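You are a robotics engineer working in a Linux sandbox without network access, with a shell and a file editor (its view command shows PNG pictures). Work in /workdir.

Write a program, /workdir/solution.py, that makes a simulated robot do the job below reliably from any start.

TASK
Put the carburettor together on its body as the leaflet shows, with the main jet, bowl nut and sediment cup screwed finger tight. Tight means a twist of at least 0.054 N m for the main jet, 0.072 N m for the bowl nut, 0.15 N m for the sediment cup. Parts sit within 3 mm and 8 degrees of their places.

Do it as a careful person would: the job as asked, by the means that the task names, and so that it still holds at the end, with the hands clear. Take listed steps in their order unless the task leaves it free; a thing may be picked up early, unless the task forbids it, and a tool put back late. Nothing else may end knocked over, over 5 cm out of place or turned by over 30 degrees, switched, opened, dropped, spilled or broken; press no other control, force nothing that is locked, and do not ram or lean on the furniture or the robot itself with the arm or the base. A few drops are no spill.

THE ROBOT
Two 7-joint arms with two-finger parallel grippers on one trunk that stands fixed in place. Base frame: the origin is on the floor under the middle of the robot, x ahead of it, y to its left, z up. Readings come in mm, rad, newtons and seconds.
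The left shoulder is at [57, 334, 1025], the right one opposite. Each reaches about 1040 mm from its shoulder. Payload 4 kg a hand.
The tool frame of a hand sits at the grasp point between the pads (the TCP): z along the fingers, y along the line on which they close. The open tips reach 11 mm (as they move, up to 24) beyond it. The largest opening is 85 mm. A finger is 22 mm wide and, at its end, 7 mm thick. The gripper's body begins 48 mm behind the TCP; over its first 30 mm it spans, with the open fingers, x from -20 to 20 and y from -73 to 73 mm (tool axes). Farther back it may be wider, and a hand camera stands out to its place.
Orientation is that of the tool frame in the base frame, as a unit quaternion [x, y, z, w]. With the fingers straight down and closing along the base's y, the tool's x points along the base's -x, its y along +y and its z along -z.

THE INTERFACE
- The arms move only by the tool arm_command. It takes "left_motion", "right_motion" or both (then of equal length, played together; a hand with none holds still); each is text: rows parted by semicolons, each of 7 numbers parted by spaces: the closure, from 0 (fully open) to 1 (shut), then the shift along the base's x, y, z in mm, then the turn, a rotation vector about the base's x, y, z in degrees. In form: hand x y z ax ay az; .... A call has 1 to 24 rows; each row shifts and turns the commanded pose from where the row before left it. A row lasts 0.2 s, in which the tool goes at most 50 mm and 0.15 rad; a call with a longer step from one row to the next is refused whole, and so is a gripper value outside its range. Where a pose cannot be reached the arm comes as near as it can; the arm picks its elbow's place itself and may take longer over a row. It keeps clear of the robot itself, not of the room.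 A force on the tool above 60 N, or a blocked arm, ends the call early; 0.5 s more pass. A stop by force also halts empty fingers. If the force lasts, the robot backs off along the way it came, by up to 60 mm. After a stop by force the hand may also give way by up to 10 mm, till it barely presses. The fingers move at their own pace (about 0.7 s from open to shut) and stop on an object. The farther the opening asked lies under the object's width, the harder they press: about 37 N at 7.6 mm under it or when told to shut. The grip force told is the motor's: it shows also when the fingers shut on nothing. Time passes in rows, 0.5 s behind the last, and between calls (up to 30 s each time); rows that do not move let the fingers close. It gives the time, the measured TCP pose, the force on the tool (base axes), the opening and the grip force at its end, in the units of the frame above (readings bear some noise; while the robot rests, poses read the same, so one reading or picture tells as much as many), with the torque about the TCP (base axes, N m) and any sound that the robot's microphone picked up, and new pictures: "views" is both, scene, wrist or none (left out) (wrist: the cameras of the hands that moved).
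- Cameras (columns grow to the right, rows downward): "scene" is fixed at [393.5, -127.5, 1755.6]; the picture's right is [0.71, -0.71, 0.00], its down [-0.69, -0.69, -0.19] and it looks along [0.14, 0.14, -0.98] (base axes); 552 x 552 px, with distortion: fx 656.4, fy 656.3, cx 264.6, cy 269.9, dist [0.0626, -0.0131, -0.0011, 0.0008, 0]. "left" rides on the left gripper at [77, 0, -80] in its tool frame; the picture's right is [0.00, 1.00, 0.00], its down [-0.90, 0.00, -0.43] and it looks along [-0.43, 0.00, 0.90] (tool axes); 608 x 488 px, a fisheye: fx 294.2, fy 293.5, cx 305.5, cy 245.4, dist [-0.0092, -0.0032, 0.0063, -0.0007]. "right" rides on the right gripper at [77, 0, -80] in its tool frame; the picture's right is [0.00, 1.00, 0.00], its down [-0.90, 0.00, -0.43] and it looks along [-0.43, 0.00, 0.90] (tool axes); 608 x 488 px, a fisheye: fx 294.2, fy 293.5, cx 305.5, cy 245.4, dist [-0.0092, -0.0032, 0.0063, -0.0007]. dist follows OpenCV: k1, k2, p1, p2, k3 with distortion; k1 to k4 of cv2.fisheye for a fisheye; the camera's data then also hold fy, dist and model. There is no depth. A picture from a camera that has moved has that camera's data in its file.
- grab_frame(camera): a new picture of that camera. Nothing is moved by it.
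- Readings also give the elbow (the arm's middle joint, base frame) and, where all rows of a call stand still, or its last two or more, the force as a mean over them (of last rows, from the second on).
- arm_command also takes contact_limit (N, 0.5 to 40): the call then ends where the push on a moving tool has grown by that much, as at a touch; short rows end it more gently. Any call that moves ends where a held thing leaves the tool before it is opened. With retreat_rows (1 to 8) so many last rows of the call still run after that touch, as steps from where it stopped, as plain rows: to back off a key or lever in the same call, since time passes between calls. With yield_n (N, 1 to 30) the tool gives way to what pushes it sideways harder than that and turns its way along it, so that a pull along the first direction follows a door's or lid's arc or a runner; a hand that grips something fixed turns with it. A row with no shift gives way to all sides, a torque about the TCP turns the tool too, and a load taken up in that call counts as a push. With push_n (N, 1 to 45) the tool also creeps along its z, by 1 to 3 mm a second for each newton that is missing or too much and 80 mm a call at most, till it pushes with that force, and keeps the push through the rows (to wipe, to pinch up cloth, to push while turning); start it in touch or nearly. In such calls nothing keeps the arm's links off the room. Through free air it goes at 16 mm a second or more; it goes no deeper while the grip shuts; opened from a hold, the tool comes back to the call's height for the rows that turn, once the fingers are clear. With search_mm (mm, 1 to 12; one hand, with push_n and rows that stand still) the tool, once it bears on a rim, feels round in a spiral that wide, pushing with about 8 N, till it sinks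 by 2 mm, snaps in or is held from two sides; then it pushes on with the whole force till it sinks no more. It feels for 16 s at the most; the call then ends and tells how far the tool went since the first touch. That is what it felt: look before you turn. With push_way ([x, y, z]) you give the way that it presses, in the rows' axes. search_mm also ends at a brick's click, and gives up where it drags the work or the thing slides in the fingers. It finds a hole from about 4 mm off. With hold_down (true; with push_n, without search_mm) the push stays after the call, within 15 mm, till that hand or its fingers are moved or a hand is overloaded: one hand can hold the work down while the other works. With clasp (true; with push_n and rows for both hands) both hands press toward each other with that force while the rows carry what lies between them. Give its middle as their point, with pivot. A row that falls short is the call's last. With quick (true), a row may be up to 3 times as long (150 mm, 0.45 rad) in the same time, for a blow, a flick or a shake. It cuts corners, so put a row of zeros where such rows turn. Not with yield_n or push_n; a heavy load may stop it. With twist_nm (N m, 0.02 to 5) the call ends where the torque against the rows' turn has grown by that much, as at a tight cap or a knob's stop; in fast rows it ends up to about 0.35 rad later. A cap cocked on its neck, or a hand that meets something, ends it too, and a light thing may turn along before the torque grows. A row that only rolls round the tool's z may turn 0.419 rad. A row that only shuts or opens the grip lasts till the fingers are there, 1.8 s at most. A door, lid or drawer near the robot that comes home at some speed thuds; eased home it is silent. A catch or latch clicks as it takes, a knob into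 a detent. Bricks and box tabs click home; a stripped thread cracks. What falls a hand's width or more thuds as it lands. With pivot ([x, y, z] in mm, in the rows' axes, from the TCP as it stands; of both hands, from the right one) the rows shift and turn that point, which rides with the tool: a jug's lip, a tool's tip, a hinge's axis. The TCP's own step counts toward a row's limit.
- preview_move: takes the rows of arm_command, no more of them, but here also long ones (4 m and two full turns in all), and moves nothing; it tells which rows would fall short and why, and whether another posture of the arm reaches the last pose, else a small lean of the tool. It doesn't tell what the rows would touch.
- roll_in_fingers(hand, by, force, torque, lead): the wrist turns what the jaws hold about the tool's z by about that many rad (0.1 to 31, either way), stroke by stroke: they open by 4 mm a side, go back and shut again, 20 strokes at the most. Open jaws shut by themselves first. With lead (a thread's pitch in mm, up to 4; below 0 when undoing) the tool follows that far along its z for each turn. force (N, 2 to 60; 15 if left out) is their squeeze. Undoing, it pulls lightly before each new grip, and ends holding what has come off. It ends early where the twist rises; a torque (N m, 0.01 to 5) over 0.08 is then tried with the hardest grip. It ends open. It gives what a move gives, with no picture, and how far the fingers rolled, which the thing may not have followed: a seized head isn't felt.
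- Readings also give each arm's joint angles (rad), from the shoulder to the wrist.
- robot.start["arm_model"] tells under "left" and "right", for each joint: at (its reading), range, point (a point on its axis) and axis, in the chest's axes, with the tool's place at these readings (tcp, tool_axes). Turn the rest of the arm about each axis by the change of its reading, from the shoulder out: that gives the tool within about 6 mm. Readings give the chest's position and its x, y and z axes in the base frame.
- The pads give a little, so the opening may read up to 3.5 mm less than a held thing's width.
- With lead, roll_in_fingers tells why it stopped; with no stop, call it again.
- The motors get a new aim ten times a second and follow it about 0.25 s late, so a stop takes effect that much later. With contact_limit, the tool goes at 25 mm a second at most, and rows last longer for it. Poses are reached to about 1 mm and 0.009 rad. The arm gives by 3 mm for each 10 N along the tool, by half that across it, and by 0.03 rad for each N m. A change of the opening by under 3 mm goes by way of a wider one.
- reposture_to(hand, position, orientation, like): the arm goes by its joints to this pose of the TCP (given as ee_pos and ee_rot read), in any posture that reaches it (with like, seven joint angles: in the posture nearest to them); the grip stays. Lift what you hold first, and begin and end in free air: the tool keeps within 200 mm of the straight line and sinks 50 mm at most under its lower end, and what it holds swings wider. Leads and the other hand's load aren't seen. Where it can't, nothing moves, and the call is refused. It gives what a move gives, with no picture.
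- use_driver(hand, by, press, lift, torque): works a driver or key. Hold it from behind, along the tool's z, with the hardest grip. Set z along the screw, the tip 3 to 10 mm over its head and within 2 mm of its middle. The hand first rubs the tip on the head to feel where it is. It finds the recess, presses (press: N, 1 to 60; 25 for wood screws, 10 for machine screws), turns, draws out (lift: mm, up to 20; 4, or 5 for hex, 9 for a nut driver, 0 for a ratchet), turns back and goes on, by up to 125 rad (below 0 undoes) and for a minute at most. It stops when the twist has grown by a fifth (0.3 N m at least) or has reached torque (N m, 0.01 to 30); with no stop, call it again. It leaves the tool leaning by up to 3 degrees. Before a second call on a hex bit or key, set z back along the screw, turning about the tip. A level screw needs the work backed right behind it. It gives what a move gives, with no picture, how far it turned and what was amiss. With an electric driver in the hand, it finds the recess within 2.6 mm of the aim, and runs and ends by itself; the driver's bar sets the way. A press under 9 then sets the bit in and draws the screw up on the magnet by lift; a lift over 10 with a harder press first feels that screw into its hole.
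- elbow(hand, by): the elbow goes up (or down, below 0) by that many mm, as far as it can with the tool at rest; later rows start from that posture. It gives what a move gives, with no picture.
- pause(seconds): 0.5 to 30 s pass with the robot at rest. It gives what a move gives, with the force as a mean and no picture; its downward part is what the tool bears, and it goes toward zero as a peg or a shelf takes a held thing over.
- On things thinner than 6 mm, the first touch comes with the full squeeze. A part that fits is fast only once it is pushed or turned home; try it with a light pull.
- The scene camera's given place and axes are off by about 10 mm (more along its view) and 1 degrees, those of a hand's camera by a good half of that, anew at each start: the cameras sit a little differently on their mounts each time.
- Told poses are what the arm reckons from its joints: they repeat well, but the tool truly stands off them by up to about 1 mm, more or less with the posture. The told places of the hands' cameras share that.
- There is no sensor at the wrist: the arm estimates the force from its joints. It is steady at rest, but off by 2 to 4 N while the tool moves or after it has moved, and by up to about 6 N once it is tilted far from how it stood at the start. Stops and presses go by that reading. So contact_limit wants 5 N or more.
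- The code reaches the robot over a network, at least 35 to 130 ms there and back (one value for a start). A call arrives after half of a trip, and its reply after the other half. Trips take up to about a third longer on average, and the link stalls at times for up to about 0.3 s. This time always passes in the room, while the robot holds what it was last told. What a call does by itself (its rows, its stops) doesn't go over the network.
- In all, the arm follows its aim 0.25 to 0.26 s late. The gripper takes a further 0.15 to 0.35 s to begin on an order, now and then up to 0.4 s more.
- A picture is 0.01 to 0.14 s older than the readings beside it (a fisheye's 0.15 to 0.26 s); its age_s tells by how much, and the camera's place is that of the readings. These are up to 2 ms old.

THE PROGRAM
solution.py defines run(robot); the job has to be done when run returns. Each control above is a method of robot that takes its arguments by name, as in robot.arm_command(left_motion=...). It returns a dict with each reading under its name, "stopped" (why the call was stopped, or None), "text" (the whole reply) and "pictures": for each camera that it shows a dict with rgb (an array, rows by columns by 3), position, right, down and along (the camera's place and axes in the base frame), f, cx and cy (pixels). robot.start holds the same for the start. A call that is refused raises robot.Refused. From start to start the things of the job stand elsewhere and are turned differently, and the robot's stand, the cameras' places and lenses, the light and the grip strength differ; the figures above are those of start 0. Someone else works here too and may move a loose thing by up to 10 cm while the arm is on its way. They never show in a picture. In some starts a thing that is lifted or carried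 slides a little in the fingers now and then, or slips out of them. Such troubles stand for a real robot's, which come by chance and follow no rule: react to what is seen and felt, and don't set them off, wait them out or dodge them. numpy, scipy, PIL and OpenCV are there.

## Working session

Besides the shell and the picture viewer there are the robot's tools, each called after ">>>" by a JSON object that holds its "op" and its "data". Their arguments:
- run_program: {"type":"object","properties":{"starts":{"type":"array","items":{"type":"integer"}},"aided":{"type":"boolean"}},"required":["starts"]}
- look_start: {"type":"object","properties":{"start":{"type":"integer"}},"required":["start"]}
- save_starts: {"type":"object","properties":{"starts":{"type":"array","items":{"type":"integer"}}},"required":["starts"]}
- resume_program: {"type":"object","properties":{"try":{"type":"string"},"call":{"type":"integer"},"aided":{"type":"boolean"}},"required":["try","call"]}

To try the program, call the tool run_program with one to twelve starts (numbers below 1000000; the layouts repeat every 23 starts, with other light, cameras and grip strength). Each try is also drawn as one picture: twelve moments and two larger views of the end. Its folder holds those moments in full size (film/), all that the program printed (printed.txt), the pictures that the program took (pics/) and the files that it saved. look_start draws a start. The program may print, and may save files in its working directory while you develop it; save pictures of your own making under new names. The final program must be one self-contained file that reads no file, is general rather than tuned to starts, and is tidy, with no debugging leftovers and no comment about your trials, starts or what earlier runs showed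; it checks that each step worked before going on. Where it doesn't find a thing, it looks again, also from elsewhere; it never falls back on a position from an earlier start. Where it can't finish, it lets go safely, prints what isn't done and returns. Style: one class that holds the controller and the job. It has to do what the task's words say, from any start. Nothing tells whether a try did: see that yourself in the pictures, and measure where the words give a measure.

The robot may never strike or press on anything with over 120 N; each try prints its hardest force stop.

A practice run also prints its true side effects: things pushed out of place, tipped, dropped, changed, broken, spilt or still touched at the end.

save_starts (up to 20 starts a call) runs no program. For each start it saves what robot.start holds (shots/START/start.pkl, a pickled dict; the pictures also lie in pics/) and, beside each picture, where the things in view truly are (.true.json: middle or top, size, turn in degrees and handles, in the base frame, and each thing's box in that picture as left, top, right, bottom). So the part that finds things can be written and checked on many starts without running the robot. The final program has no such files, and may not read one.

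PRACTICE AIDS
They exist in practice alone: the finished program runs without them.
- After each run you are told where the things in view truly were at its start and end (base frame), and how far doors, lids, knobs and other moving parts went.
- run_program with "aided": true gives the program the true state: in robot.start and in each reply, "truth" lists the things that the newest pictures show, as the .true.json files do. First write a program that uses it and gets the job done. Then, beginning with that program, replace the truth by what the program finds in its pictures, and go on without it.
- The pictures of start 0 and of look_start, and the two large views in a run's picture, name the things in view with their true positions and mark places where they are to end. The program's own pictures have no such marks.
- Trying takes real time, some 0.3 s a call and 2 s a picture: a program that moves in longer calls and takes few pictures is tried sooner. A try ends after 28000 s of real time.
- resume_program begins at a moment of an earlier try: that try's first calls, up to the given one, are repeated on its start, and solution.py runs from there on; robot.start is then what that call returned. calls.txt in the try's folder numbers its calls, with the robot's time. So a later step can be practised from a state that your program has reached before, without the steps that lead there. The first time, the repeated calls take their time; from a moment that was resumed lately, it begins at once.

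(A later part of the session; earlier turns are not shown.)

```bash
cd /workdir; cat src/a_geometry.py src/b_models.py src/c_vision.py
```

```text
"""Puts a float carburettor together with the right hand and its camera.

Every thing on the table is a model of simple prisms. The models are found in the pictures by
their edges and colours, and they also tell where the hand has room. Lengths are in mm and
angles in degrees. A model's z axis points up as it sits in the finished carburettor.
"""
from itertools import product
from types import SimpleNamespace as Record

import cv2
import numpy as np
from scipy.spatial import KDTree
from scipy.spatial.distance import cdist
from scipy.spatial.transform import Rotation

X, Y, Z = np.eye(3)
# Materials. ANY is for solids that only stand for the room something takes.
BRASS, STEEL, CAST, CREAM, BLACK, RED, GREEN, BLUE, MESH, PAINT, WOOD, PAPER, ANY = range(13)


def changed(record, **fields):
    return Record(**{**vars(record), **fields})


def unit(vectors):
    return vectors / (np.linalg.norm(vectors, axis=-1, keepdims=True) + 1e-12)


def wrap(angle):
    return (angle + 180) % 360 - 180


def bearing(vector):
    return np.degrees(np.arctan2(vector[1], vector[0]))


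def turn(degrees):
    """The matrix of a rotation vector."""
    return Rotation.from_rotvec(degrees, degrees=True).as_matrix()


def turn_between(start, end):
    return Rotation.from_matrix(end @ start.T).as_rotvec(degrees=True)


def tilt(thing):
    """The angle between a thing's z axis and the upright."""
    return np.degrees(np.arccos(thing.axes[2, 2].clip(-1, 1)))


def hand_axes(heading, lean):
    """Tool axes: the camera is on the heading's side, and the fingers lean toward it."""
    return turn(heading * Z) @ turn(-lean * Y) @ np.diag([1., -1., -1.])


def heading_and_lean(axes):
    """The inverse of hand_axes."""
    forward = unit(np.cross(Z, axes[:, 1]))
    return bearing(forward), np.degrees(np.arctan2(forward @ axes[:, 2], -axes[2, 2]))


def grid(*spans, step):
    """Offsets that reach so far to both sides along each axis."""
    ticks = [np.arange(-(span // step), span // step + 1) * step for span in spans]
    return np.stack(np.meshgrid(*ticks), -1).reshape(-1, len(spans))


def between(sides, point):
    left, right, front, back = sides
    return left < point[0] < right and front < point[1] < back


def solid(foot, head, low, high, material, bore=0., middle=(0, 0)):
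    """The solid between two level convex outlines, with an upright round bore at its middle."""
    return Record(material=material, bore=bore, middle=np.array(middle, float), weight=float(material != ANY),
                  bottom=np.c_[foot, np.full(len(foot), low)],
                  top=np.c_[head, np.full(len(head), high)])


def circle(radius, at=(0, 0), sides=36):
    angles = (np.arange(sides) + .5) * 2 * np.pi / sides
    return radius * np.c_[np.cos(angles), np.sin(angles)] + at


def oblong(left, right, front, back):
    return np.array([[left, front], [right, front], [right, back], [left, back]], float)


def disc(radius, low, high, material, at=(0, 0), bore=0., top_radius=None):
    return solid(circle(radius, at), circle(top_radius or radius, at), low, high, material, bore, at)


def hexagon(across, low, high, material, bore=0.):
    outline = circle(across / np.sqrt(3), sides=6)
    return solid(outline, outline, low, high, material, bore)


def block(left, right, front, back, low, high, material):
    outline = oblong(left, right, front, back)
    return solid(outline, outline, low, high, material, middle=outline.mean(0))


def telling(piece, weight):
    """A solid whose edges count for more than their length, since they tell the most."""
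    piece.weight = weight
    return piece


def model(*solids, step=.7, axes=np.eye(3)):
    """Samples of the solids' edges and faces, and the planes that bound each solid, turned to the axes."""
    edges, faces, hulls = [], [], []

    def shares(length):
        count = max(1, round(length / step))
        return (np.arange(count)[:, None] + .5) / count

    def add_edge(start, end, one, other):
        length = np.linalg.norm(end - start)
        along = shares(length)
        weight = length / len(along) * piece.weight
        edges.extend([*point, *(end - start) / length, *one, *other, weight]
                     for point in start + along * (end - start))

    def add_face(a, b, c, d, normal, material):
        width = np.linalg.norm(b - a + c - d) / 2
        height = np.linalg.norm(d - a + c - b) / 2
        u, v = shares(width / 2), shares(height / 2)[:, None]
        points = ((1 - v) * (a + u * (b - a)) + v * (d + u * (c - d))).reshape(-1, 3)
        faces.extend([*point, *normal, material, width * height / len(points)] for point in points)

    for piece in solids:
        bottom, top, sides = piece.bottom, piece.top, len(piece.top)
        normals = unit(np.cross(np.roll(bottom, -1, 0) - bottom, top - bottom))
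        if piece.bore < .6 * np.linalg.norm(top[0, :2] - piece.middle):
            reaches = np.r_[(normals * top).sum(1), top[0, 2], -bottom[0, 2]]
            hulls.append((np.vstack([normals, Z, -Z]) @ axes.T, reaches))
        for i in range(sides):
            add_face(bottom[i - 1], bottom[i], top[i], top[i - 1], normals[i - 1], piece.material)
            add_edge(bottom[i], top[i], normals[i - 1], normals[i])
        for rim, facing in (top, Z), (bottom, -Z):
            centre = np.r_[piece.middle, rim[0, 2]]
            inner = centre + piece.bore * unit(rim - centre)
            for i in range(sides):
                add_edge(rim[i - 1], rim[i], normals[i - 1], facing)
                add_face(rim[i - 1], rim[i], inner[i], inner[i - 1], facing, piece.material)
            mouth = np.c_[circle(piece.bore, piece.middle), np.full(36, rim[0, 2])]
            for i in range(36 if piece.bore else 0):
                add_edge(mouth[i - 1], mouth[i], facing, unit(centre - mouth[i]))
    edges, faces = np.array(edges), np.array(faces)
    edges[:, :12] = edges[:, :12] @ np.kron(np.eye(4), axes.T)
    faces[:, :6] = faces[:, :6] @ np.kron(np.eye(2), axes.T)
    points = np.vstack([edges[:, :3], faces[:, :3]])
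    points = points[np.unique((points / step).round(), axis=0, return_index=True)[1]]
    return Record(edges=edges, faces=faces, hulls=hulls, points=points, radius=np.linalg.norm(points, axis=1).max())


def placed(shape, origin, axes=np.eye(3)):
    return Record(shape=shape, origin=np.array(origin, float), axes=axes)


def resting(shape, point, level, axes):
    """The shape with these axes, over the point and down on the level."""
    return placed(shape, [*point[:2], level - (shape.edges[:, :3] @ axes[2]).min()], axes)


def in_world(thing, points):
    return np.asarray(points) @ thing.axes.T + thing.origin


def in_thing(thing, points):
    return (np.asarray(points) - thing.origin) @ thing.axes


def sunk(thing, others):
    """The share of a thing that lies well inside the others."""
    points = in_world(thing, thing.shape.points[::3])
    inside = np.zeros(len(points), bool)
    for other in others:
        for normals, reaches in other.shape.hulls:
            inside |= (in_thing(other, points) @ normals.T < reaches - 1.5).all(1)
    return inside.mean()


def grip_on(thing, tcp, axes):
    """The thing as it lies in the axes of a hand at this pose."""
    return placed(thing.shape, (thing.origin - tcp) @ axes, axes.T @ thing.axes)


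def endwise(grip):
    """Whether a thing is held by its ends."""
    return abs(grip.axes[1, 2]) > .7


def carried(grip, tcp, axes):
    return placed(grip.shape, tcp + axes @ grip.origin, axes @ grip.axes)


def holding(grip, origin, axes):
    """The pose of the hand that holds a thing at this origin and with these axes."""
    axes = axes @ grip.axes.T
    return origin - axes @ grip.origin, axes


def paced(steps, pace):
    """The same way in rows of at most pace mm and 8 degrees that set off and end gently."""
    effort = np.maximum(np.linalg.norm(steps[:, :3], axis=1) / pace,
                        np.linalg.norm(steps[:, 3:], axis=1) / 8) + 1e-6
    rows = np.r_[.4, np.ones(int(effort.sum()) + 1), .4]
    marks = np.r_[0, np.cumsum(rows)] * effort.sum() / rows.sum()
    sums = np.vstack([np.zeros(6), np.cumsum(steps, 0)])
    way = [np.interp(marks, np.r_[0, np.cumsum(effort)], column) for column in sums.T]
    return np.diff(np.transpose(way), axis=0)


SEAT, BOSS = (0, -15.5), (68, 0)
BODY = model(
    block(-59.3, 94.3, -44.3, 47.3, 0, 6, PAINT),
    *[disc(4.6, 6, 7, STEEL, (x, y)) for x in (-50, 85) for y in (-35, 38)],
    block(-35, 35, 33.4, 38.6, 6, 52.5, PAINT),
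    block(-29, 29, -33, 33, 12, 47, ANY),
    block(30, 55, -7, 7, 41, 54, ANY),
    disc(32, 54.3, 60, CAST),
    disc(26.4, 60, 66, CAST, bore=24),
    disc(6.9, 60, 79, CAST),
    disc(6.9, 79, 80, CAST, bore=3.25, top_radius=6),
    disc(5.2, 60, 65, BRASS, SEAT, bore=3),
    block(-8.8, -5.5, -23.1, -16, 60, 83, CAST),
    block(5.5, 8.8, -23.1, -16, 60, 83, CAST),
    disc(14.9, 41, 60, CAST, BOSS),
    disc(9, 60, 68, CAST, BOSS, bore=6.35),
    block(65, 71, -35, -15, 45, 51, ANY),
    step=1.5)
PLATE = model(block(-59.3, 94.3, -44.3, 47.3, 0, 6, PAINT), step=4)
LEAFLET = model(solid(oblong(-210, 210, 0, 193), oblong(-210, 210, 134, 136), 0, 265, PAPER, middle=(0, 135)), step=5)
FLOAT_OUTLINE = np.array([turn(angle * Z)[:2, 0] * 22.8 for angle in np.linspace(61, 299, 25)])
# The loose things, the most telling first.
SHAPES = {
    'jet board': model(block(-85, 85, -55, 55, 0, 12, WOOD), block(-24, -16, 14, 38, 12, 20, WOOD),
                       block(56, 64, 8.5, 43.5, 12, 20, WOOD), disc(2, 12, 20, WOOD, (20, 26)),
                       *[disc(radius, 11.9, 12.1, BLACK, (x, -28))
                         for x, radius in ((-60, 3.5), (-20, 3.3), (20, 3), (60, 6.2))], step=1.5),
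    'float bowl': model(disc(29.2, -14.9, 13.3, BRASS), disc(29.2, 13.3, 14.6, BRASS, top_radius=28),
                        disc(27, -15, -14.9, BRASS), telling(disc(2.8, 14.6, 14.7, BRASS), 9), step=1),
    'seal board': model(block(-42, 42, -42, 42, 0, 10, WOOD), block(-20, -12, -34, 34, 10, 18, WOOD),
                        block(12, 20, -34, 34, 10, 18, WOOD), step=1.5),
    'notched rest': model(block(-16, 16, -16, 16, 0, 4.6, WOOD), block(-6, 6, -6, 6, 4.6, 13.8, WOOD)),
    'float': model(solid(FLOAT_OUTLINE, FLOAT_OUTLINE, -7.8, 7.8, CREAM, bore=7.7),
                   telling(block(11, 23.2, -4.8, 4.8, 1.3, 2.2, STEEL), 5), step=1),
    'bowl seal': model(disc(29.6, -.4, .4, BLACK, bore=26.7), disc(29, -1, 1, ANY, bore=27), step=1),
    'cup seal': model(disc(13.5, -.8, 1, GREEN, bore=9.9)),
    'fibre washer': model(disc(7.8, -.6, 1, RED, bore=3.1)),
    'hinge pin': model(disc(1.4, -12.9, 12.9, STEEL), *[telling(disc(1.4, z, z + .1, STEEL), 3) for z in (-13, 12.9)],
                       axes=turn(90 * X)),
    'sediment cup': model(disc(12.9, -16.5, 7, CAST), disc(12.9, 7, 9, CAST, top_radius=11.8),
                          hexagon(15.4, 9, 16.5, CAST)),
    'main jet': model(disc(2.6, -14, -9, BRASS), hexagon(11.7, -9, 1, BRASS), disc(2.3, 1, 13.8, BRASS)),
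    'fuel strainer': model(disc(5.9, -11, -9, BLUE), disc(5.9, -9, -1, MESH), disc(5.9, -1, 1, BLUE),
                           disc(5.9, 1, 9, MESH), disc(5.9, 9, 11, BLUE)),
    'bowl nut': model(hexagon(14, -5.5, 5.5, STEEL, bore=2.7)),
    'emulsion tube': model(disc(2.4, -10, -9.4, BRASS, top_radius=2.9), disc(2.9, -9.4, 9.4, BRASS),
                           disc(2.9, 9.4, 10, BRASS, top_radius=2.4)),
    'float needle': model(disc(1.1, -10, -8, RED, top_radius=2.7), disc(2.7, -8, 9.7, STEEL))}
# The turn about z after which a thing that is not round looks the same again.
PERIODS = {'jet board': 360, 'seal board': 180, 'notched rest': 90, 'float': 360, 'hinge pin': 180,
           'sediment cup': 60, 'main jet': 60, 'bowl nut': 60}
# By how much the parts may have fallen over; by less than 60 they lean on something.
FALLS = {'float bowl': (180, 90, 20), 'float': (180, -90, 20), 'bowl seal': (12, 35, 58), 'sediment cup': (180, 90, 45),
         'main jet': (107, 90, 45), 'fuel strainer': (90, 45), 'bowl nut': (90, 45), 'emulsion tube': (90, 40),
         'float needle': (180, 90, 40), 'fibre washer': (90, 20), 'cup seal': (90, 15, 33)}
# The thin parts are laid out on holders, where they are looked for first.
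HOLDERS = {'bowl seal': ('seal board', (0, 0, 19)), 'cup seal': ('jet board', (60, 26, 21)),
           'fibre washer': ('jet board', (-20, 26, 21)), 'hinge pin': ('notched rest', (0, 0, 15))}


def part(seat, sign, proof, width, tips, entry, rest=0, floor=0, give=2.5, squeeze=0, play=8, ahead=0, aside=0,
         ways=range(0, 360, 10), leeway=3, turns=(0,), within=.4, sag=.3, reversible=False, keyed=False, pitch=0, twist=0):
    """How a part is held and put in. Heights are those of its middle, in the body's axes.

    seat: where it ends. sign, proof: the merits from which pictures show it loose, and in its seat.
    width, squeeze: its width in the grip and the opening asked. play: the opening more to let it go.
    ways: headings to take it from.
    tips: the fingertips' height on it. ahead, aside: its place between the pads.
    entry: just clear of what it goes into. rest: where it comes to bear.
    floor: for a part that is let fall, the lowest that the fingertips may go instead.
    give: how far short of that it may stop. within: how exactly it is brought over its seat.
    sag: how far it may tilt as it is gripped.
    leeway: how much more than it must the hand may lean as it puts the part in. turns: its headings then.
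    reversible: it is the same from both ends. keyed: its x axis must end toward the body's front.
    pitch, twist: of its thread, and when it is tight.
    """
    slipped = max(width - 3.5, squeeze + .7)
    return Record(**locals())


FLATS = range(30, 360, 60)
RINGS = 'bowl seal', 'fibre washer', 'cup seal'
# The parts in the leaflet's order.
PARTS = {
    'emulsion tube': part((0, 0, 64), .2, .11, 5.9, tips=2, entry=90, floor=82, play=4, within=.25, reversible=True),
    'main jet': part((0, 0, 89), .19, None, 12, tips=-4.5, entry=94, rest=92, give=1.3, ways=FLATS, pitch=.8, twist=.054),
    'float needle': part((*SEAT, 64), .16, .16, 5.5, tips=4.5, entry=78.2, floor=83.7, give=1.3, play=4, ahead=4,
                         within=.2, sag=1),
    'float': part((0, 0, 74), .26, .38, 46, tips=-4, entry=98, rest=74, squeeze=38, leeway=10, keyed=True,
                  ways=[way + off for way in (0, 180) for off in range(-88, 89, 11)]),
    'hinge pin': part((0, -19.7, 79), .15, .15, 26, tips=-4, entry=84.5, rest=79, give=3.6, ahead=5, ways=(0, 180),
                      sag=1.5, keyed=True),
    'bowl seal': part((0, 0, 61), .33, .44, 4.5, tips=-3.2, entry=86, floor=83, squeeze=3, play=4, aside=26.95, leeway=20, sag=3),
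    'float bowl': part((0, 0, 77), .24, .32, 58.5, tips=-5, entry=98, rest=77, squeeze=50, leeway=10),
    'fibre washer': part((0, 0, 93), .3, .38, 16, tips=-2.5, entry=104, rest=95.5, give=5.5, squeeze=10, leeway=60, sag=1.5,
                         turns=(0, 45, -45, 90, -90), reversible=True),
< truncated lines 311-368 >
...re['rgb'].astype(np.float32), (0, 0), .7) + 4
    pixels = rgb[20:330:4, 90:520:4].reshape(-1, 3)
    pixels = pixels[(pixels[:, 1] > 50) & (pixels[:, 1] < 210)]
    tints = np.log(pixels[:, [0, 2]] / pixels[:, 1:2])
    tint = np.zeros(2)
    for spread in .25, .15, .1, .06:
        distance = np.linalg.norm(tints - tint, axis=1)
        plain = distance <= max(spread, np.percentile(distance, 5))
        tint = np.median(tints[plain], axis=0)
    rgb /= np.median(pixels[plain], axis=0)
    across, down = (cv2.Sobel(rgb, -1, *order) / 8 for order in ((1, 0), (0, 1)))
    red, green, blue = np.log(rgb).transpose(2, 0, 1)
    low, high = hand_boxes(gap)
    boxes = [np.r_[side * np.eye(3), -side * np.eye(3)] for side in (np.ones(3), np.array([1, -1, 1]))]
    hand = Record(hulls=[(planes, np.r_[b, -a] + .6) for planes in boxes for a, b in zip(low[:4], high[:4])],
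                  radius=110)
    return Record(
        slopes=np.dstack([(a * b).mean(2) for a, b in ((across, across), (across, down), (down, down))]),
        colours=np.dstack([red - green, blue - green, green]),
        told=Rotation.from_matrix(np.transpose([picture[k] for k in ('right', 'down', 'along')])).as_matrix(),
        focal=np.array([picture['f'], picture['fy']]), centre=np.array([picture['cx'], picture['cy']]),
        distortion=np.r_[picture['dist'][::-1], 1], hand=placed(hand, tcp, axes), covers=[])


def mounted(view, mount):
    """The view from a camera that sits at mount: its place from the TCP and its turn, in told axes."""
    return changed(view, eye=view.hand.origin + view.told @ mount[:3], facing=view.told @ turn(mount[3:]))


def from_hand(view, things):
    """The view in the axes of the hand that took it, with the things that then stood around."""
    hand, *covers = (grip_on(thing, view.hand.origin, view.hand.axes) for thing in (view.hand, *things))
    return changed(view, eye=in_thing(view.hand, view.eye), facing=view.hand.axes.T @ view.facing,
                   hand=hand, covers=covers)


def project(view, points):
    local = (points - view.eye) @ view.facing
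    aside = np.hypot(local[..., :1], local[..., 1:2]) + 1e-9
    angle = np.minimum(np.arctan2(aside, local[..., 2:]), 1.3)
    return local[..., :2] / aside * angle * np.polyval(view.distortion, angle ** 2) * view.focal + view.centre


def rays(view, pixels):
    plane = (pixels - view.centre) / view.focal
    bent = np.linalg.norm(plane, axis=1, keepdims=True) + 1e-9
    angle = bent / np.polyval(view.distortion, bent ** 2)
    return np.c_[plane / bent * np.sin(angle), np.cos(angle)] @ view.facing.T


def sample(image, pixels):
    """The image's values at an array of pixels with two leading axes."""
    return cv2.remap(image, pixels.astype(np.float32), None, cv2.INTER_LINEAR, borderMode=cv2.BORDER_REPLICATE)


def hidden(eye, points, things):
    """Which points lie behind or in one of the things, as seen from the eye."""
    behind = np.zeros(len(points), bool)
    for thing in things:
        start = in_thing(thing, points)
        way = in_thing(thing, eye) - start
        nearest = start + way * (-(start * way).sum(1) / (way * way).sum(1)).clip(0, 1)[:, None]
        near = ~behind & ((nearest * nearest).sum(1) < thing.shape.radius ** 2)
        start, way = start[near], way[near]
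        for normals, reaches in thing.shape.hulls if len(way) else ():
            rate = way @ normals.T + 1e-9
            crossing = (reaches - .15 - start @ normals.T) / rate
            behind[near] |= np.where(rate < 0, crossing, 0).max(1).clip(0) < np.where(rate > 0, crossing, 1).min(1)
    return behind


def in_sight(view, points, things):
    """Which points the picture shows, neither behind the hand nor behind one of the things."""
    pixels = project(view, points)
    inside = (np.linalg.norm((pixels - view.centre) / view.focal, axis=1) < 1) & (abs(pixels - MIDDLE) < MIDDLE - 6).all(1)
    return inside & ~hidden(view.eye, points, [view.hand, *view.covers, *things])


def shown(thing, view, others, count):
    """Evenly spread samples of the edges and of the faces that the view shows of a thing."""
    eye = in_thing(thing, view.eye)
    edges, faces = thing.shape.edges, thing.shape.faces
    sight = unit(eye - edges[:, :3])
    one, other = (edges[:, 6:9] * sight).sum(1), (edges[:, 9:12] * sight).sum(1)
    sharp = (edges[:, 6:9] * edges[:, 9:12]).sum(1) < .9
    drawn = (one * other < 0) | sharp & (one + other > 0)
    lengths = drawn * edges[:, 12] * np.linalg.norm(np.cross(sight, edges[:, 3:6]), axis=1)
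    areas = faces[:, 7] * (faces[:, 3:6] * unit(eye - faces[:, :3])).sum(1).clip(0) * (faces[:, 6] != ANY)
    materials = faces[:, 6].astype(int)
    areas /= np.sqrt(np.bincount(materials, areas) + .01 * areas.sum())[materials]
    kept = []
    for samples, weights in (edges, lengths), (faces, areas):
        sums = np.cumsum(weights)
        samples = samples[np.searchsorted(sums, (np.arange(count) + .5) / count * sums[-1])]
        kept.append(samples[in_sight(view, in_world(thing, samples[:, :3]), [thing, *others])])
    return kept


def edge_normals(thing, view, edges):
    """Where edge samples lie in the picture, and the directions across them."""
    pixels = project(view, in_world(thing, edges[:, :3]))
    along = unit(project(view, in_world(thing, edges[:, :3] + .05 * edges[:, 3:6])) - pixels)
    return pixels, along[:, ::-1] * [1, -1]


def edge_slopes(view, pixels, normals):
    """The picture's slope across and along edges with these normals."""
    xx, xy, yy = np.moveaxis(sample(view.slopes, pixels), -1, 0)
    x, y = normals.T
    across = xx * x * x + 2 * xy * x * y + yy * y * y
    return np.sqrt(across.clip(0)), np.sqrt((xx + yy - across).clip(0))


def colour_match(colours, materials):
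    """From 1 for the colour of each material down to -1 for another; the table's own grey tells nothing."""
    def like(known):
        return 1 / (1 + (((colours - known[..., :3]) / known[..., 3:]) ** 2).sum(-1) ** 2 / 40)
    not_wood = 1 - .7 * like(COLOURS[WOOD]) * (materials == BRASS)
    return like(COLOURS[materials]) * not_wood * (2 - like(TABLE_COLOUR)) - 1


def cleared(view, things):
    """The view without the edges that these things account for."""
    known = np.zeros(view.slopes.shape[:2], np.uint8)
    for thing in things:
        pixels = project(view, in_world(thing, shown(thing, view, things, 900)[0][:, :3])).round().astype(int)
        known[pixels[:, 1], pixels[:, 0]] = 1
    known = cv2.dilate(known, cv2.getStructuringElement(cv2.MORPH_ELLIPSE, (7, 7)))
    return changed(view, slopes=view.slopes * (1 - known[..., None]))


def scores(thing, views, others=(), shifts=np.zeros((1, 3)), count=90):
    """How well the thing's edges and colours agree with the views, at each of the shifts."""
    total, weights = np.zeros((2, len(shifts))), 1e-9
    for view in views:
        edges, faces = shown(thing, view, others, count)
        if min(len(edges), len(faces)) < count / 8:
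            continue
        pixels = project(view, in_world(thing, edges[:, :3]) + shifts[:, None])
        across, along = edge_slopes(view, pixels, edge_normals(thing, view, edges)[1])
        colours = sample(view.colours, project(view, in_world(thing, faces[:, :3]) + shifts[:, None]))
        weight = len(edges) / np.linalg.norm(view.eye - thing.origin) ** 2
        total[0] += weight * (across / (across + FAINT) - along / (along + FAINT)).mean(1)
        total[1] += weight * COLOUR_WEIGHT * colour_match(colours, faces[:, 6].astype(int)).mean(1)
        weights += weight * (.85 + .15 * count / len(edges))
    return total / weights


def matches(thing, view, others, reach, count):
    """For the thing's edge samples, the edges in the picture within reach pixels."""
    edges = shown(thing, view, others, count)[0]
    if len(edges) < 5:
        return []
    pixels, normals = edge_normals(thing, view, edges)
    offsets = np.arange(-reach - .5, reach + .6, .5)
    across, along = edge_slopes(view, pixels + offsets[:, None, None] * normals, normals)
    before, here, after = across[:-3], across[1:-2], across[2:-1]
    merit = (across / (across + FAINT) - along / (along + FAINT))[1:-2] * (here > before) * (here >= after)
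    best = (merit / (1 + (offsets[1:-2, None] / reach) ** 2)).argmax(0)
    column = np.arange(len(edges))
    left, top, right = (across[np.clip(best + k, 0, len(offsets) - 1), column] for k in (-1, 1, 3))
    offset = offsets[best + 1] + (.5 * (right - left) / (2 * top - left - right + 1e-9)).clip(-.5, .5)
    return [Record(view=view, points=edges[:, :3], normals=normals,
                   pixels=pixels + offset[:, None] * normals, weights=merit[best, column].clip(0))]


def shifted(thing, change, frame=np.eye(3)):
    """The thing after a shift and a turn that are given in the frame's axes."""
    return placed(thing.shape, thing.origin + frame @ change[:3], turn(frame @ change[3:6]) @ thing.axes)


def end_over_end(thing):
    return shifted(thing, np.r_[0, 0, 0, 180 * X], thing.axes)


def solve(residuals, weights, slack, spread, change=None):
    """The change of some values, each within about its slack, that best cancels the residuals."""
    change = np.zeros(len(slack)) if change is None else change
    free = np.diag(slack)[np.flatnonzero(slack)]
    scaled = np.linalg.lstsq(free.T, change, rcond=None)[0]
    for _ in range(4):
        misses = residuals(scaled @ free)
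        rates = np.array([residuals(scaled @ free + 1e-4 * row) - misses for row in free]) * 1e4
        trust = weights / (1 + (misses / spread) ** 2)
        scaled -= np.linalg.solve((rates * trust) @ rates.T + np.eye(len(free)), rates @ (trust * misses) + scaled)
    return scaled @ free


def misses(thing, found, mount=None):
    """By how many pixels the thing's edges miss those that were found."""
    return np.concatenate([
        ((project(m.view if mount is None else mounted(m.view, mount), in_world(thing, m.points)) - m.pixels)
         * m.normals).sum(1) for m in found])


def refine(thing, views, others, slack, reaches=(4, 2.5, 1.5), count=250, frame=np.eye(3)):
    """The thing shifted and turned, within the six slacks, so that its edges fit the views."""
    change = np.zeros(6)
    for reach in reaches:
        found = [m for view in views for m in matches(shifted(thing, change, frame), view, others, reach, count)]
        if found:
            change = solve(lambda x: misses(shifted(thing, x, frame), found),
                           np.concatenate([m.weights for m in found]), slack, reach / 3, change)
    return shifted(thing, change, frame)


def merit(thing, views, others=(), shifts=np.zeros((1, 3)), count=200):
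    return scores(thing, views, others, shifts, count).sum(0)


def search(starts, views, others, span, keep=3):
    """The merit of the best fit to the views, and that fit, from starts shifted level by up to span."""
    scale = max(view.focal[0] / np.linalg.norm(view.eye - starts[0].origin) for view in views)
    step = np.clip(2.2 / scale, span / 10, span / 3)
    shifts = grid(span, span, 0, step=step)
    options = []
    for thing in starts:
        merits = merit(thing, views, others, shifts, 60)
        options.append((merits.max(), placed(thing.shape, thing.origin + shifts[merits.argmax()], thing.axes)))
    reaches = np.geomspace(max(4, 2 * step * scale), 1.5, 4)
    fits = []
    for _, thing in sorted(options, key=lambda option: -option[0])[:keep]:
        askew = round(tilt(thing)) % 90 > 0
        fit = refine(thing, views, others, [step, step, .1 + askew, 8 * askew, 8 * askew, 8], reaches, 150)
        fits.append((merit(fit, views, others)[0] - DOUBT * (int(tilt(thing) > 1) + askew), fit))
    return best_of(fits)


def best_of(options):
    return max(options, key=lambda option: option[0])


def spots(shape, views, height, others, count):
    """The likeliest places, at this height, for a thing of this shape's colours and size."""
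    areas = np.bincount(shape.faces[:, 6].astype(int), shape.faces[:, 7], ANY + 1)[:ANY]
    size = np.sqrt(areas.sum() / 6)
    width = max(.35 * size, .8 * np.linalg.norm(shape.points[:, :2], axis=1).min())
    found = []
    for view in views:
        blur = max(2.5, width * view.focal[0] / (view.eye[2] - height))
        evidence = np.max([colour_match(view.colours, m) for m in np.flatnonzero(areas > .1 * areas.sum())], 0)
        evidence = (evidence + .7).clip(0, 1.2)
        if size < 30:
            slopes = view.slopes * (evidence / (view.slopes[..., 0] + view.slopes[..., 2] + 2 * FAINT ** 2))[..., None]
            xx, xy, yy = cv2.GaussianBlur(slopes, (0, 0), blur, borderType=cv2.BORDER_CONSTANT).transpose(2, 0, 1)
            evidence = xx + yy - np.hypot(xx - yy, 2 * xy)
        else:
            evidence = cv2.GaussianBlur(evidence, (0, 0), blur, borderType=cv2.BORDER_CONSTANT)
        rows, columns = np.nonzero((evidence == cv2.dilate(evidence, np.ones((7, 7)))) & (evidence > .03))
        sights = rays(view, np.c_[columns, rows])
        points = view.eye + sights * ((height - view.eye[2]) / np.minimum(sights[:, 2:], -.01))
        free = in_sight(view, points - 12 * sights, others) & (sights[:, 2] < -.45)
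        free &= ~hidden(view.eye, points + 15 * sights, [other for other in others if other.shape is LEAFLET])
        found += zip(evidence[rows, columns][free], points[free])
    if not found:
        return []
    strengths, points = map(np.array, zip(*sorted(found, key=lambda spot: -spot[0])[:2000]))
    strengths /= np.sqrt(1 + sum(in_sight(view, points + 10 * Z, others) for view in views))
    near = cdist(points, points) < 6 + size / 3
    best = []
    while len(best) < count and strengths.any():
        group = near[(near @ strengths).argmax()] * strengths
        best.append(group @ points / group.sum())
        strengths = strengths * (np.linalg.norm(points - best[-1], axis=1) > 8 + size / 2) * (group == 0)
    return best


def calibrate(body, views, mount, rise=20):
    """The body's place, at most about rise higher or lower, and the camera's mount, from views of the body."""
    found = []
    for view in views:
        view = [mounted(view, mount)]
        shifts = grid(16, 16, 0, step=1.)
        own = placed(BODY, body.origin + shifts[merit(body, view, (), shifts).argmax()], body.axes)
        own = refine(own, view, (), [5, 5, 10, 1, 1, 3], (5, 3, 2), 600)
        found += matches(own, view[0], (), 2, 600)
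    slack = [20, 20, rise, 0, 0, 5, 6, 6, 6, 1, 1, 1]
    change = None
    for spread in 10, 3, 1, .5, .5:
        change = solve(lambda x: misses(shifted(body, x), found, mount + x[6:]),
                       np.concatenate([m.weights for m in found]), slack, spread, change)
        if spread <= 1:
            found = [m for view in views
                     for m in matches(shifted(body, change), mounted(view, mount + change[6:]), (), 2, 1200)]
    return shifted(body, change), mount + change[6:]
```

```bash
cd /workdir; cat src/g_job.py
```

```text
    # ---- taking and carrying parts ----

    def seat_pose(self, name, grip, height, body=None):
        """The pose of the hand that holds a part upright over its seat, with its middle at this height."""
        body, spec = body or self.things['body'], PARTS[name]
        heading, lean = heading_and_lean(grip.axes.T)
        axes = turn((bearing(body.axes[:, 1]) - (180 if spec.keyed else heading)) * Z)
        if name in HOLDERS:
            # A thin part may tilt a little if the arm needs that to reach.
            axes = turn(np.clip(self.seat_lean(name) - lean, 0, 6) * body.axes[:, 0]) @ axes
        ways = [way for way in spec.turns if all(
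            self.reachable(*holding(grip, in_world(body, [*spec.seat[:2], level]), turn(way * Z) @ axes))
            for level in (spec.seat[2], spec.entry + HOVER))] if lean > 30 else []
        return holding(grip, in_world(body, [*spec.seat[:2], height]), turn([*ways, 0][0] * Z) @ axes)

    def seat_lean(self, name):
        spec = PARTS[name]
        return self.least_lean([spec.seat[0], spec.seat[1] - spec.ahead, spec.entry + spec.tips + 12])

    def fits_seat(self, name, grip, most_lean):
        """Whether a part in this grip can go straight to its seat."""
        heading, lean = heading_and_lean(grip.axes.T)
        return (abs(lean) < most_lean + .5 and (not PARTS[name].keyed or abs(wrap(heading - 180)) < 25)
                and self.reachable(*self.seat_pose(name, grip, PARTS[name].entry + 10)))

    def landing(self, grip, width):
        """The fewest quarter turns off upright in which a gripped part can be set down, and the hand's axes for it."""
        for quarters in 0, 1, -1, 2:
            axes = turn(90 * quarters * grip.axes[1]) @ grip.axes.T
            foot = resting(grip.shape, np.zeros(2), self.table, axes @ grip.axes)
            if self.over_table(*holding(grip, foot.origin, foot.axes), width) > -.5 - .08 * width:
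                return abs(quarters), axes
        return 3, self.axes

    def grasps(self, name, thing):
        """Ways to take a part, the handiest first: a cost, the hand's heading, lean and side, and the hold."""
        spec, heights = PARTS[name], thing.shape.points[:, 2]
        level = not 15 < tilt(thing) < 165
        guide = self.things.get(HOLDERS[name][0], thing) if name in RINGS else thing
        along = bearing(guide.axes[:, 0] if level else thing.axes[:, 2])

        def hold(cost, tips, ahead=spec.ahead, deeper=0, usual=False, leans=LEANS,
                 ways=spec.ways if level else (0, 180), width=spec.width):
            return Record(**locals())

        shallow = max(spec.tips, min(0, heights.min() + .8))
        holds = [hold(0, spec.tips, usual=True)]
        if name == 'fibre washer':
            # From a flat surface only the corners of leaning fingers can take it.
            holds.append(hold(20, 0, -10.8, usual=True, leans=range(45, 61, 5)))
        else:
            holds.append(hold(20 if name in HOLDERS else 3, shallow, usual=True))
        if name not in HOLDERS:
            holds += [hold(8 + abs(ahead) + abs(raised), spec.tips + raised, ahead, deeper)
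                      for raised in (-6, -3, 0, 3, 6) for ahead in (0, -4, 4, -8, 8)
                      for deeper in ((0,) if level else (0, 2, 4, 6))]
        # What lies close alongside something else can only be taken by its ends.
        for ahead in 0, -5, 5, -8, 8, -10.5, 10.5:
            if name == 'hinge pin':
                holds.append(hold(30 + abs(ahead), shallow, ahead))
            elif not level and np.ptp(heights) > spec.width:
                holds += [hold(30 + abs(ahead) - deeper, 0, ahead, deeper, ways=(90, 270), width=np.ptp(heights),
                               leans=range(-15, 31, 5)) for deeper in (0, 2, 4, 6)]
        options = []
        for each in holds:
            for way, skew in product(each.ways, (0,) if level and name != 'hinge pin' else (0, -10, 10)):
                roll = abs(wrap(along + way + skew - bearing(thing.origin - self.shoulder)))
                off_key = spec.keyed * abs(wrap(2 * way)) / 2
                cost = each.cost + 2 * abs(skew) + roll / 40 + max(0, roll - 150) / 2 + off_key / 5 + 60 * (off_key > 45)
                options += [(cost + (tilt(thing) < 15) * abs(lean), along + way + skew, lean, side, each)
                            for lean in each.leans for side in {spec.aside, -spec.aside}]
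        return sorted(options, key=lambda option: option[0])

    def choose_grasp(self, name, thing):
        """The cost of the best grip to take a part in, that grip, and whether it suits the seat."""
        spec = PARTS[name]
        most_lean = self.seat_lean(name) + spec.leeway
        waist = thing.shape.points[np.linalg.norm(thing.shape.points[:, :2], axis=1) > spec.width / 2 - 1.2, 2]
        waist = np.arange(waist.min(), waist.max(), .25)[:, None] * Z
        points = self.obstacles(name)
        distances = np.linalg.norm(points - thing.origin, axis=1)
        near = np.vstack([points[distances < 45], np.zeros(3)])
        points = np.vstack([points[distances < 350][::5], near])
        best = np.inf, None, None
        for cost, heading, lean, side, hold in self.grasps(name, thing):
            if cost >= best[0]:
                break
            axes, width = hand_axes(heading, lean), hold.width
            tcp = in_world(thing, hold.tips * Z) - axes @ [hold.ahead, side, fingertip(width) - hold.deeper]
            lacking = .7 - self.over_table(tcp, axes, width)
            if abs(lean) > 15 and lacking > .35:
                tcp += lacking / axes[2, 0] * axes[:, 0]
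                cost += 100 * (name in HOLDERS)
            grip = changed(grip_on(thing, tcp, axes), width=width)
            spine = in_world(grip, waist)
            within_pads = np.minimum(11 - abs(spine[:, 0]), fingertip(width) - spine[:, 2])
            overlap = (within_pads > 0).sum() / 4
            if (self.over_table(tcp, axes, width) < .35 or overlap < min(3.5, len(waist) / 12)
                    or self.room(tcp, axes, width + PLAY, near) < .4):
                continue
            cost += 15 * sum(np.linalg.norm(turn_between(axes, failed)) < 8 for _, failed in self.failures)
            direct = hold.usual and (name == 'hinge pin' or self.fits_seat(name, grip, most_lean))
            if not direct:
                quarters = self.landing(grip, width)[0]
                cost += 40 + 2 * max(0, 6 - overlap) + 12 * max(0, 3 - within_pads.max())
                cost += QUARTER_COST * quarters + abs(lean) * (quarters >= round(tilt(thing) / 90) > 0)
            poses = [(tcp - back * axes[:, 2], axes) for back in (0, 12, 25)] + [(tcp + 25 * Z, axes)]
            if cost < best[0] and all(self.reachable(*pose, MOST_ROLL) for pose in poses):
                room = min([self.room(*pose, width, points) for pose in poses[::3]]
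                           + [self.room(*pose, width + PLAY, points) for pose in poses[:3]])
                cost += 5 * max(0, 4 - room)
                if room > .4 and cost < best[0]:
                    best = cost, grip, direct
        return best

    def pick(self, name, grip):
        """Takes a part in this grip and lifts it."""
        thing, spec, others = self.things[name], PARTS[name], self.others(name)
        tcp, axes = holding(grip, thing.origin, thing.axes)
        back = 8 + fingertip(grip.width) - in_world(grip, grip.shape.points)[:, 2].min()
        self.reach(tcp - (back + 12) * axes[:, 2], axes)
        self.open_to(grip.width + PLAY)
        self.move(tcp - back * axes[:, 2], axes)
        views = [self.picture()]
        if hidden(views[0].eye, in_world(thing, thing.shape.points), others).mean() < .4:
            thing = refine(thing, views, others, [1, 1, 0, 0, 0, 2])
            if merit(thing, views, others)[0] < .6 * spec.sign:
                raise Mishap('it has been moved')
        tcp, axes = holding(grip, thing.origin, thing.axes)
        if self.feel_to(tcp, axes) > 2.5:
            raise Mishap('the fingers met something')
        if np.linalg.norm((tcp - self.tcp)[:2]) > .5:
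            self.move(np.r_[tcp[:2], self.tcp[2]])
        press = 0
        if thing.origin[2] < self.table + 4 or name in HOLDERS and grip.origin[2] > fingertip(grip.width) - 1:
            # A thin part is only caught by fingertips that stand on what it lies on.
            self.feel_to(self.tcp - 5 * Z)
            thing.origin[2] += np.clip(self.tcp[2] - tcp[2] + .7, -1, 1)
            if name in RINGS:
                press = 3
                self.move(self.tcp - press * Z, pace=2)
        self.open_to(grip.width - 4 if endwise(grip) else spec.squeeze)
        self.note(self.robot.pause(seconds=.5))
        if not spec.slipped < self.gap < grip.width + 3:
            raise Mishap('the fingers missed it')
        del self.things[name]
        self.held, self.grip, self.glimpses = name, grip_on(thing, self.tcp, self.axes), []
        self.grip.origin[1] = grip.origin[1]
        if name == 'hinge pin':
            self.grip.axes = hand_axes(180, self.seat_lean(name)).T
        elif not endwise(grip):
            spine = self.grip.axes[:, 2]
            self.grip.axes = turn(np.degrees(np.cross(spine, unit(spine * [1, 0, 1])))) @ self.grip.axes
        self.first_grip = self.grip
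        self.move(self.tcp + (6 + press) * Z, pace=2)
        self.move(self.tcp + 19 * Z, pace=7)

    def slid_grip(self, views, slack):
        """The grip that the views show, if the part has slid in the fingers."""
        spec, grip = PARTS[self.held], self.grip
        same = refine(grip, views, [], slack + [1, 0, 0, 0, 0, 0])
        edges, colours = scores(same, views, count=200)[:, 0]
        if self.glimpses and edges + colours > spec.sign and abs(same.origin - grip.origin)[0] > 1.3:
            return same
        slides = [(along, pitch, 0) for along in range(-9, 13, 3) for pitch in (-15, 0, 15)]
        slides += [(0, 0, way) for way in (-24, -12, 12, 24) if self.held == 'float']
        options = [(max(.8 * spec.sign, edges + colours + .07), None)]
        for along, pitch, way in slides if self.held != 'hinge pin' else ():
            fit = refine(shifted(grip, np.r_[0, 0, along, 0, pitch, way]), views, [],
                         slack + [1, 0, 2, 0, 5, 5 * bool(way)], count=120)
            score = scores(fit, views, count=200)[:, 0]
            turned = np.linalg.norm(turn_between(grip.axes, fit.axes)) > 6
            if score[1] > colours - .01 and (turned or np.linalg.norm(fit.origin - grip.origin) > 1.5):
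                options.append((score.sum() - .05 * turned, fit))
        return best_of(options)[1]

    def see_grip(self):
        """Learns from one more picture how the part sits in the fingers; returns that picture."""
        spec, view = PARTS[self.held], self.picture()
        latest = [from_hand(view, self.others())]
        sag = spec.sag
        slack = np.array([.3, .1, 2, sag, sag, 1] if spec.aside else [.4 * sag, .1, .05, .1, sag, 3 * sag])
        slid = self.slid_grip(latest, slack)
        if slid:
            self.grip = self.first_grip = slid
            if self.glimpses and self.held not in RINGS:
                raise Mishap('it has slid in the fingers')
            self.glimpses = []
        self.glimpses += latest
        self.grip = refine(self.first_grip, self.glimpses, [], slack)
        return view

    def set_down(self):
        """Puts the held part on a free place in easy reach, as near to upright as the grip allows."""
        grip, attitude = self.grip, self.landing(self.grip, self.gap)[1]
        heading = heading_and_lean(attitude)[0]
        points, body = self.obstacles()[::5], self.things['body']
        options = []
        for point in in_world(body, grid(340, 100, 0, step=20.) + [17, -50, 0]):
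            space = np.linalg.norm((points - point)[:, :2], axis=1).min() - grip.shape.radius
            cost = (max(0, 40 - space) * 3 + np.linalg.norm((point - self.tcp)[:2]) / 6
                    + 50 * sum(np.linalg.norm(point - place) < 30 for place, _ in self.failures)
                    + max(0, -90 - in_thing(body, point)[1]) / 3
                    + max(0, abs(np.linalg.norm((point - self.shoulder)[:2]) - 490) - 130))
            options += [(cost + abs(abs(roll) - 90) / 3, point, roll) for roll in range(-150, 151, 30) if space > 15]
        for rank, (_, point, roll) in enumerate(sorted(options, key=lambda option: option[0])):
            axes = turn((bearing(point - self.shoulder) + roll - heading) * Z) @ attitude
            thing = resting(grip.shape, point, self.table, axes @ grip.axes)
            tcp = holding(grip, thing.origin, thing.axes)[0]
            tcp[2] -= min(0, self.over_table(tcp, axes, self.gap))
            if all(self.reachable(place, axes) and self.room(place, axes, self.gap + PLAY, points) > 10
                   for place in (tcp, tcp + 25 * Z, tcp - 30 * axes[:, 2])):
                # What does not stand yet should lie so that the next grip can turn it further.
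                quarters = round(tilt(thing) / 90)
                if not quarters or rank > 40 or self.choose_grasp(self.held, thing)[0] < 30 + QUARTER_COST * quarters:
                    break
        else:
            raise Mishap('there is no place to put it down')
        self.failures.append((point, axes))
        self.reach(tcp + 25 * Z, axes)
        if self.feel_to(tcp - 8 * Z, axes) > 16:
            raise Mishap('it met something over the table')
        self.failures.pop()
        self.release(PLAY)
        self.move(self.tcp - 30 * axes[:, 2], pace=6)

    def release(self, play):
        self.let_go()
        self.open_to(self.gap + play)

    def fetch(self, name):
        """Gets a part into a grip that suits its seat, putting it down in between if need be."""
        for _ in range(TRIES):
            self.locate(name)
            ends = [self.things[name]]
            if PARTS[name].reversible and tilt(ends[0]) > 15:
                ends.append(end_over_end(ends[0]))
            (_, grip, direct), self.things[name] = min(((self.choose_grasp(name, end), end) for end in ends),
                                                       key=lambda option: option[0][0])
            self.failures.append((ends[0].origin, self.things[name].axes @ grip.axes.T if grip else np.eye(3)))
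            if grip is None:
                raise Mishap('the hand cannot get at it')
            self.handled.add(name)
            self.pick(name, grip)
            self.failures.pop()
            if not endwise(grip):
                self.see_grip()
            if direct:
                return
            self.set_down()
        raise Mishap('it will not stand')

    # ---- putting parts in ----

    def sway_down(self):
        """Works a lightly held ring over its boss, so that an edge that hangs on the top comes free."""
        start, forward = self.tcp, self.things['body'].axes[:, 1]
        for along, down in (0, 2.5), (-1.5, 2.5), (-1.5, 3.5), (1.5, 3.5), (1.5, 5), (0, 5):
            self.move(start + along * forward - down * Z)

    def shed(self, name):
        """Waits for a ring to fall that clings to the finger inside it, and keeps it over its seat meanwhile."""
        seat, height = in_world(self.things['body'], PARTS[name].seat), self.tcp[2]
        for _ in range(4 * TRIES):
            worth, ring = search([self.things[name]], [self.picture()], self.others(name), 4)
            if worth < .8 * PARTS[name].sign:
                return
            if np.linalg.norm((seat - ring.origin)[:2]) > 1:
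                self.move(np.r_[(self.tcp + seat - ring.origin)[:2], height])
            self.note(self.robot.pause(seconds=15))

    def bed_down(self):
        """Centres the bowl seal between the fingers and presses it onto the flange, from two sides."""
        body = self.things['body']

        def at(height, gap):
            return in_world(body, (height + fingertip(gap)) * Z)

        for way in 0, 90:
            axes = hand_axes(bearing(body.axes[:, 1]) + way, 0)
            self.open_to(74)
            self.reach(at(110, 74), axes)
            self.move(at(72, 74), axes, pace=10)
            self.feel_to(at(60.7, 60), axes)
            self.open_to(59.5)
            self.open_to(64)
            self.move(at(72, 64), axes, pace=6)
            self.open_to(55.5)
            self.steer(at(69, 55.5), axes, fingertip(55.5) * Z, .4)
            self.feel_to(at(59, 55.5), axes)
            self.move(at(110, 55.5), axes, pace=10)

    def insert(self, name):
        """Lowers the held part into its seat as far as the fingers can take it."""
        spec, body = PARTS[name], self.things['body']
        self.reach(*self.seat_pose(name, self.grip, spec.entry + HOVER))
        for attempt, offset in enumerate(FEELS @ body.axes.T):
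            for height in (8, 1.2) if attempt == 0 else (1.2,):
                view = self.see_grip()
                covers = self.others('body') + [carried(self.grip, self.tcp, self.axes)]
                body = refine(body, [view], covers, [1, 1, 0, 0, 0, 0], count=900)
                tcp, axes = self.seat_pose(name, self.grip, spec.entry + height, body)
                tcp[2] += max(0, spec.floor - 1 - self.over_table(tcp, axes, self.gap))
                if self.feel_to(tcp + offset, axes) > 2.5:
                    raise Mishap('it met something over its seat')
            if self.state['stopped']:
                tcp[2] = self.tcp[2] + 1
            foot = in_world(self.grip, self.grip.shape.points[:, 2].min() * Z)
            self.steer(tcp + offset, axes, foot * [not spec.aside, not spec.aside, 1], spec.within)
            if name == 'cup seal':
                self.sway_down()
            if spec.floor:
                depth = self.over_table(self.tcp, self.axes, self.gap) - spec.floor
                short = self.feel_to(self.tcp - depth * Z) if depth > .7 else 0
            else:
                self.feel_to(self.tcp - (spec.entry + 3.2 - spec.rest) * Z)
                short = carried(self.grip, self.tcp, self.axes).origin[2] - self.table - spec.rest
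            if short < spec.give:
                return
            self.move(np.r_[self.tcp[:2], tcp[2] + 1], pace=4)
        raise Mishap('it does not go in')

    def roll(self, name, depth):
        """Rolls a part so far down its thread, keeping the fingers on it; returns whether the twist stopped that."""
        spec = PARTS[name]
        tips = self.tcp + fingertip(spec.width) * self.axes[:, 2]
        for turns in np.arange(2, 1.2 * depth / spec.pitch + 3, 2):
            self.note(self.robot.roll_in_fingers(hand='right', by=4 * np.pi, force=15, torque=1.7 * spec.twist,
                                                 lead=spec.pitch))
            self.closure = float(np.clip(1 - self.gap / 85, 0, 1))
            reason = self.state['text'].split('fingers rolled')[-1].partition('stopped:')[2]
            stood = 'twist' in reason or 'too hard' in reason
            down = depth if stood else min(depth, turns * spec.pitch)
            self.move(tips - down * Z - fingertip(spec.width) * self.axes[:, 2])
            if stood:
                return True
        return False

    def tighten(self, name):
        """Turns a part on with the hardest grip until the fingers slip; returns whether it stood against them."""
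        spec = PARTS[name]
        for stroke in range(TRIES):
            self.spin(np.degrees(self.state['right_joint angles'][6]) - 40, pace=20)
            self.open_to(0)
            self.note(self.robot.pause(seconds=.5))
            gaps = [self.gap]
            if self.gap < spec.slipped:
                self.open_to(spec.width + PLAY)
                break
            stood = self.spin(23, twist_nm=spec.twist + .03)
            # The corners of a hexagon that stays put force the fingers apart.
            while len(gaps) < 5 and self.gap < min(gaps) + .7:
                gaps.append(self.gap)
                self.spin(14)
            slipped = self.gap >= min(gaps) + .7
            self.open_to(spec.width + PLAY)
            if slipped or stood and stroke:
                return True
        return False

    def screw(self, name):
        """Screws the held part down until it is tight, and feels whether it is all the way down."""
        spec = PARTS[name]
        self.let_go()
        tcp, axes = self.tcp, self.axes
        depth = proud = spec.rest - spec.seat[2]
        for _ in range(TRIES):
            stood = self.roll(name, max(proud, 0))
            tight = self.tighten(name) or stood
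            self.move(self.tcp + 25 * Z, pace=7)
            proud = self.touch(np.add(spec.seat, [3, -2, SHAPES[name].points[:, 2].max()]))
            self.things[name].origin[2] = self.table + spec.seat[2] + proud
            if not -2 < proud < depth - 1:
                raise Mishap('its thread did not catch')
            if tight and proud < 1.5:
                return
            self.open_to(spec.width + PLAY)
            self.reach(tcp + 25 * Z, axes)
            self.feel_to(tcp - (depth - proud) * Z, axes)
        raise Mishap('it does not get tight')

    def tube_shows(self):
        """Whether the tube's brass end shows at the bottom of the post's bore."""
        body = self.things['body']
        for roll in 0, 140, 70:
            view = self.look(in_world(body, 80 * Z), roll, 30, 70)
            pixels = project(view, in_world(body, grid(1, 1, 0, step=.5) + 74 * Z))
            red, blue, green = np.exp(sample(view.colours, pixels[None])[0].T)
            if (green * ((red + 1) / 2 - blue)).mean() > PARTS['emulsion tube'].proof:
                return True
        return False

    def shows(self, name, seat):
        """Whether pictures show a part in its seat; if it is stuck above that, it is noted so."""
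        others, views = self.others(name), [self.look(seat.origin, -70, 10, 70, name=name)]
        for roll in 70, 0:
            views.append(self.look(seat.origin, roll, 10, 70, name=name))
            fits = [refine(shifted(seat, np.r_[rise * Z, 0, 0, 0]), views, others, slack) for rise, slack in (
                (0, [.5, .5, .3, 1, 1, 2]), (5, [1, 1, 2, 5, 5, 5]), (10, [1, 1, 2, 5, 5, 5]))]
            worth = merit(fits[0], views, others)[0]
            stuck = best_of([(merit(fit, views, others)[0], fit) for fit in fits[1:]])
            if worth > max(PARTS[name].proof, stuck[0] - .15):
                return True
        if stuck[0] > max(LIKELY, worth):
            self.things[name] = stuck[1]
        return False

    def seated(self, name):
        """Looks whether a part is in its seat, and notes it there if so."""
        body = self.things['body']
        seat = placed(SHAPES[name], in_world(body, PARTS[name].seat), body.axes @ turn(-90 * Z))
        there = self.tube_shows() if name == 'emulsion tube' else self.shows(name, seat)
        if there:
            self.things[name] = seat
        return there

    def assemble(self, name):
        """Puts one part in and makes sure of it."""
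        spec, last = PARTS[name], self.things.get(name)
        if last and not spec.pitch and np.linalg.norm((in_thing(self.things['body'], last.origin) - spec.seat)[:2]) < 15:
            if self.seated(name):
                return
        self.fetch(name)
        self.insert(name)
        if spec.pitch:
            self.screw(name)
            self.things[name] = placed(SHAPES[name], in_world(self.things['body'], spec.seat))
            return
        self.release(spec.play)
        if name == 'bowl seal':
            self.shed(name)
        self.move(self.tcp + 35 * Z, pace=7)
        if name == 'bowl seal':
            self.bed_down()
        if not self.seated(name):
            raise Mishap('it is not in its seat')

    def recover(self):
        """After a mishap: puts down what the hand holds, and gets it clear."""
        for _ in range(TRIES):
            try:
                if self.held is None:
                    self.open_to(self.gap + 4)
                    self.move(self.tcp - 30 * self.axes[:, 2], pace=7)
                else:
                    self.move(self.tcp + 25 * Z * (self.tcp[2] < self.table + 150), pace=7)
                    self.set_down()
                return
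            except (Mishap, self.robot.Refused) as mishap:
                print(f'While making room: {mishap}')
        if self.held:
            self.let_go()
            self.feel_to(np.r_[self.tcp[:2], self.table])
            self.open_to(self.gap + PLAY)

    def persist(self, what, deed, *arguments):
        """Whether a deed succeeds within a few tries."""
        self.failures = []
        for _ in range(2 * TRIES):
            try:
                deed(*arguments)
                return True
            except (Mishap, self.robot.Refused) as mishap:
                print(f'{what}: {mishap}')
                self.recover()
            except Lost as loss:
                print(f'{what}: {loss}')
                break
        return False

    def run(self):
        self.park_left_hand()
        left = list(PARTS)
        if self.persist('survey', self.survey):
            while left and self.persist(left[0], self.assemble, left[0]):
                left.pop(0)
        self.move(self.tcp + 80 * Z)
        print('Not put in: ' + ', '.join(left) if left else 'The carburettor is together.')


def run(robot):
    Assembly(robot).run()
```

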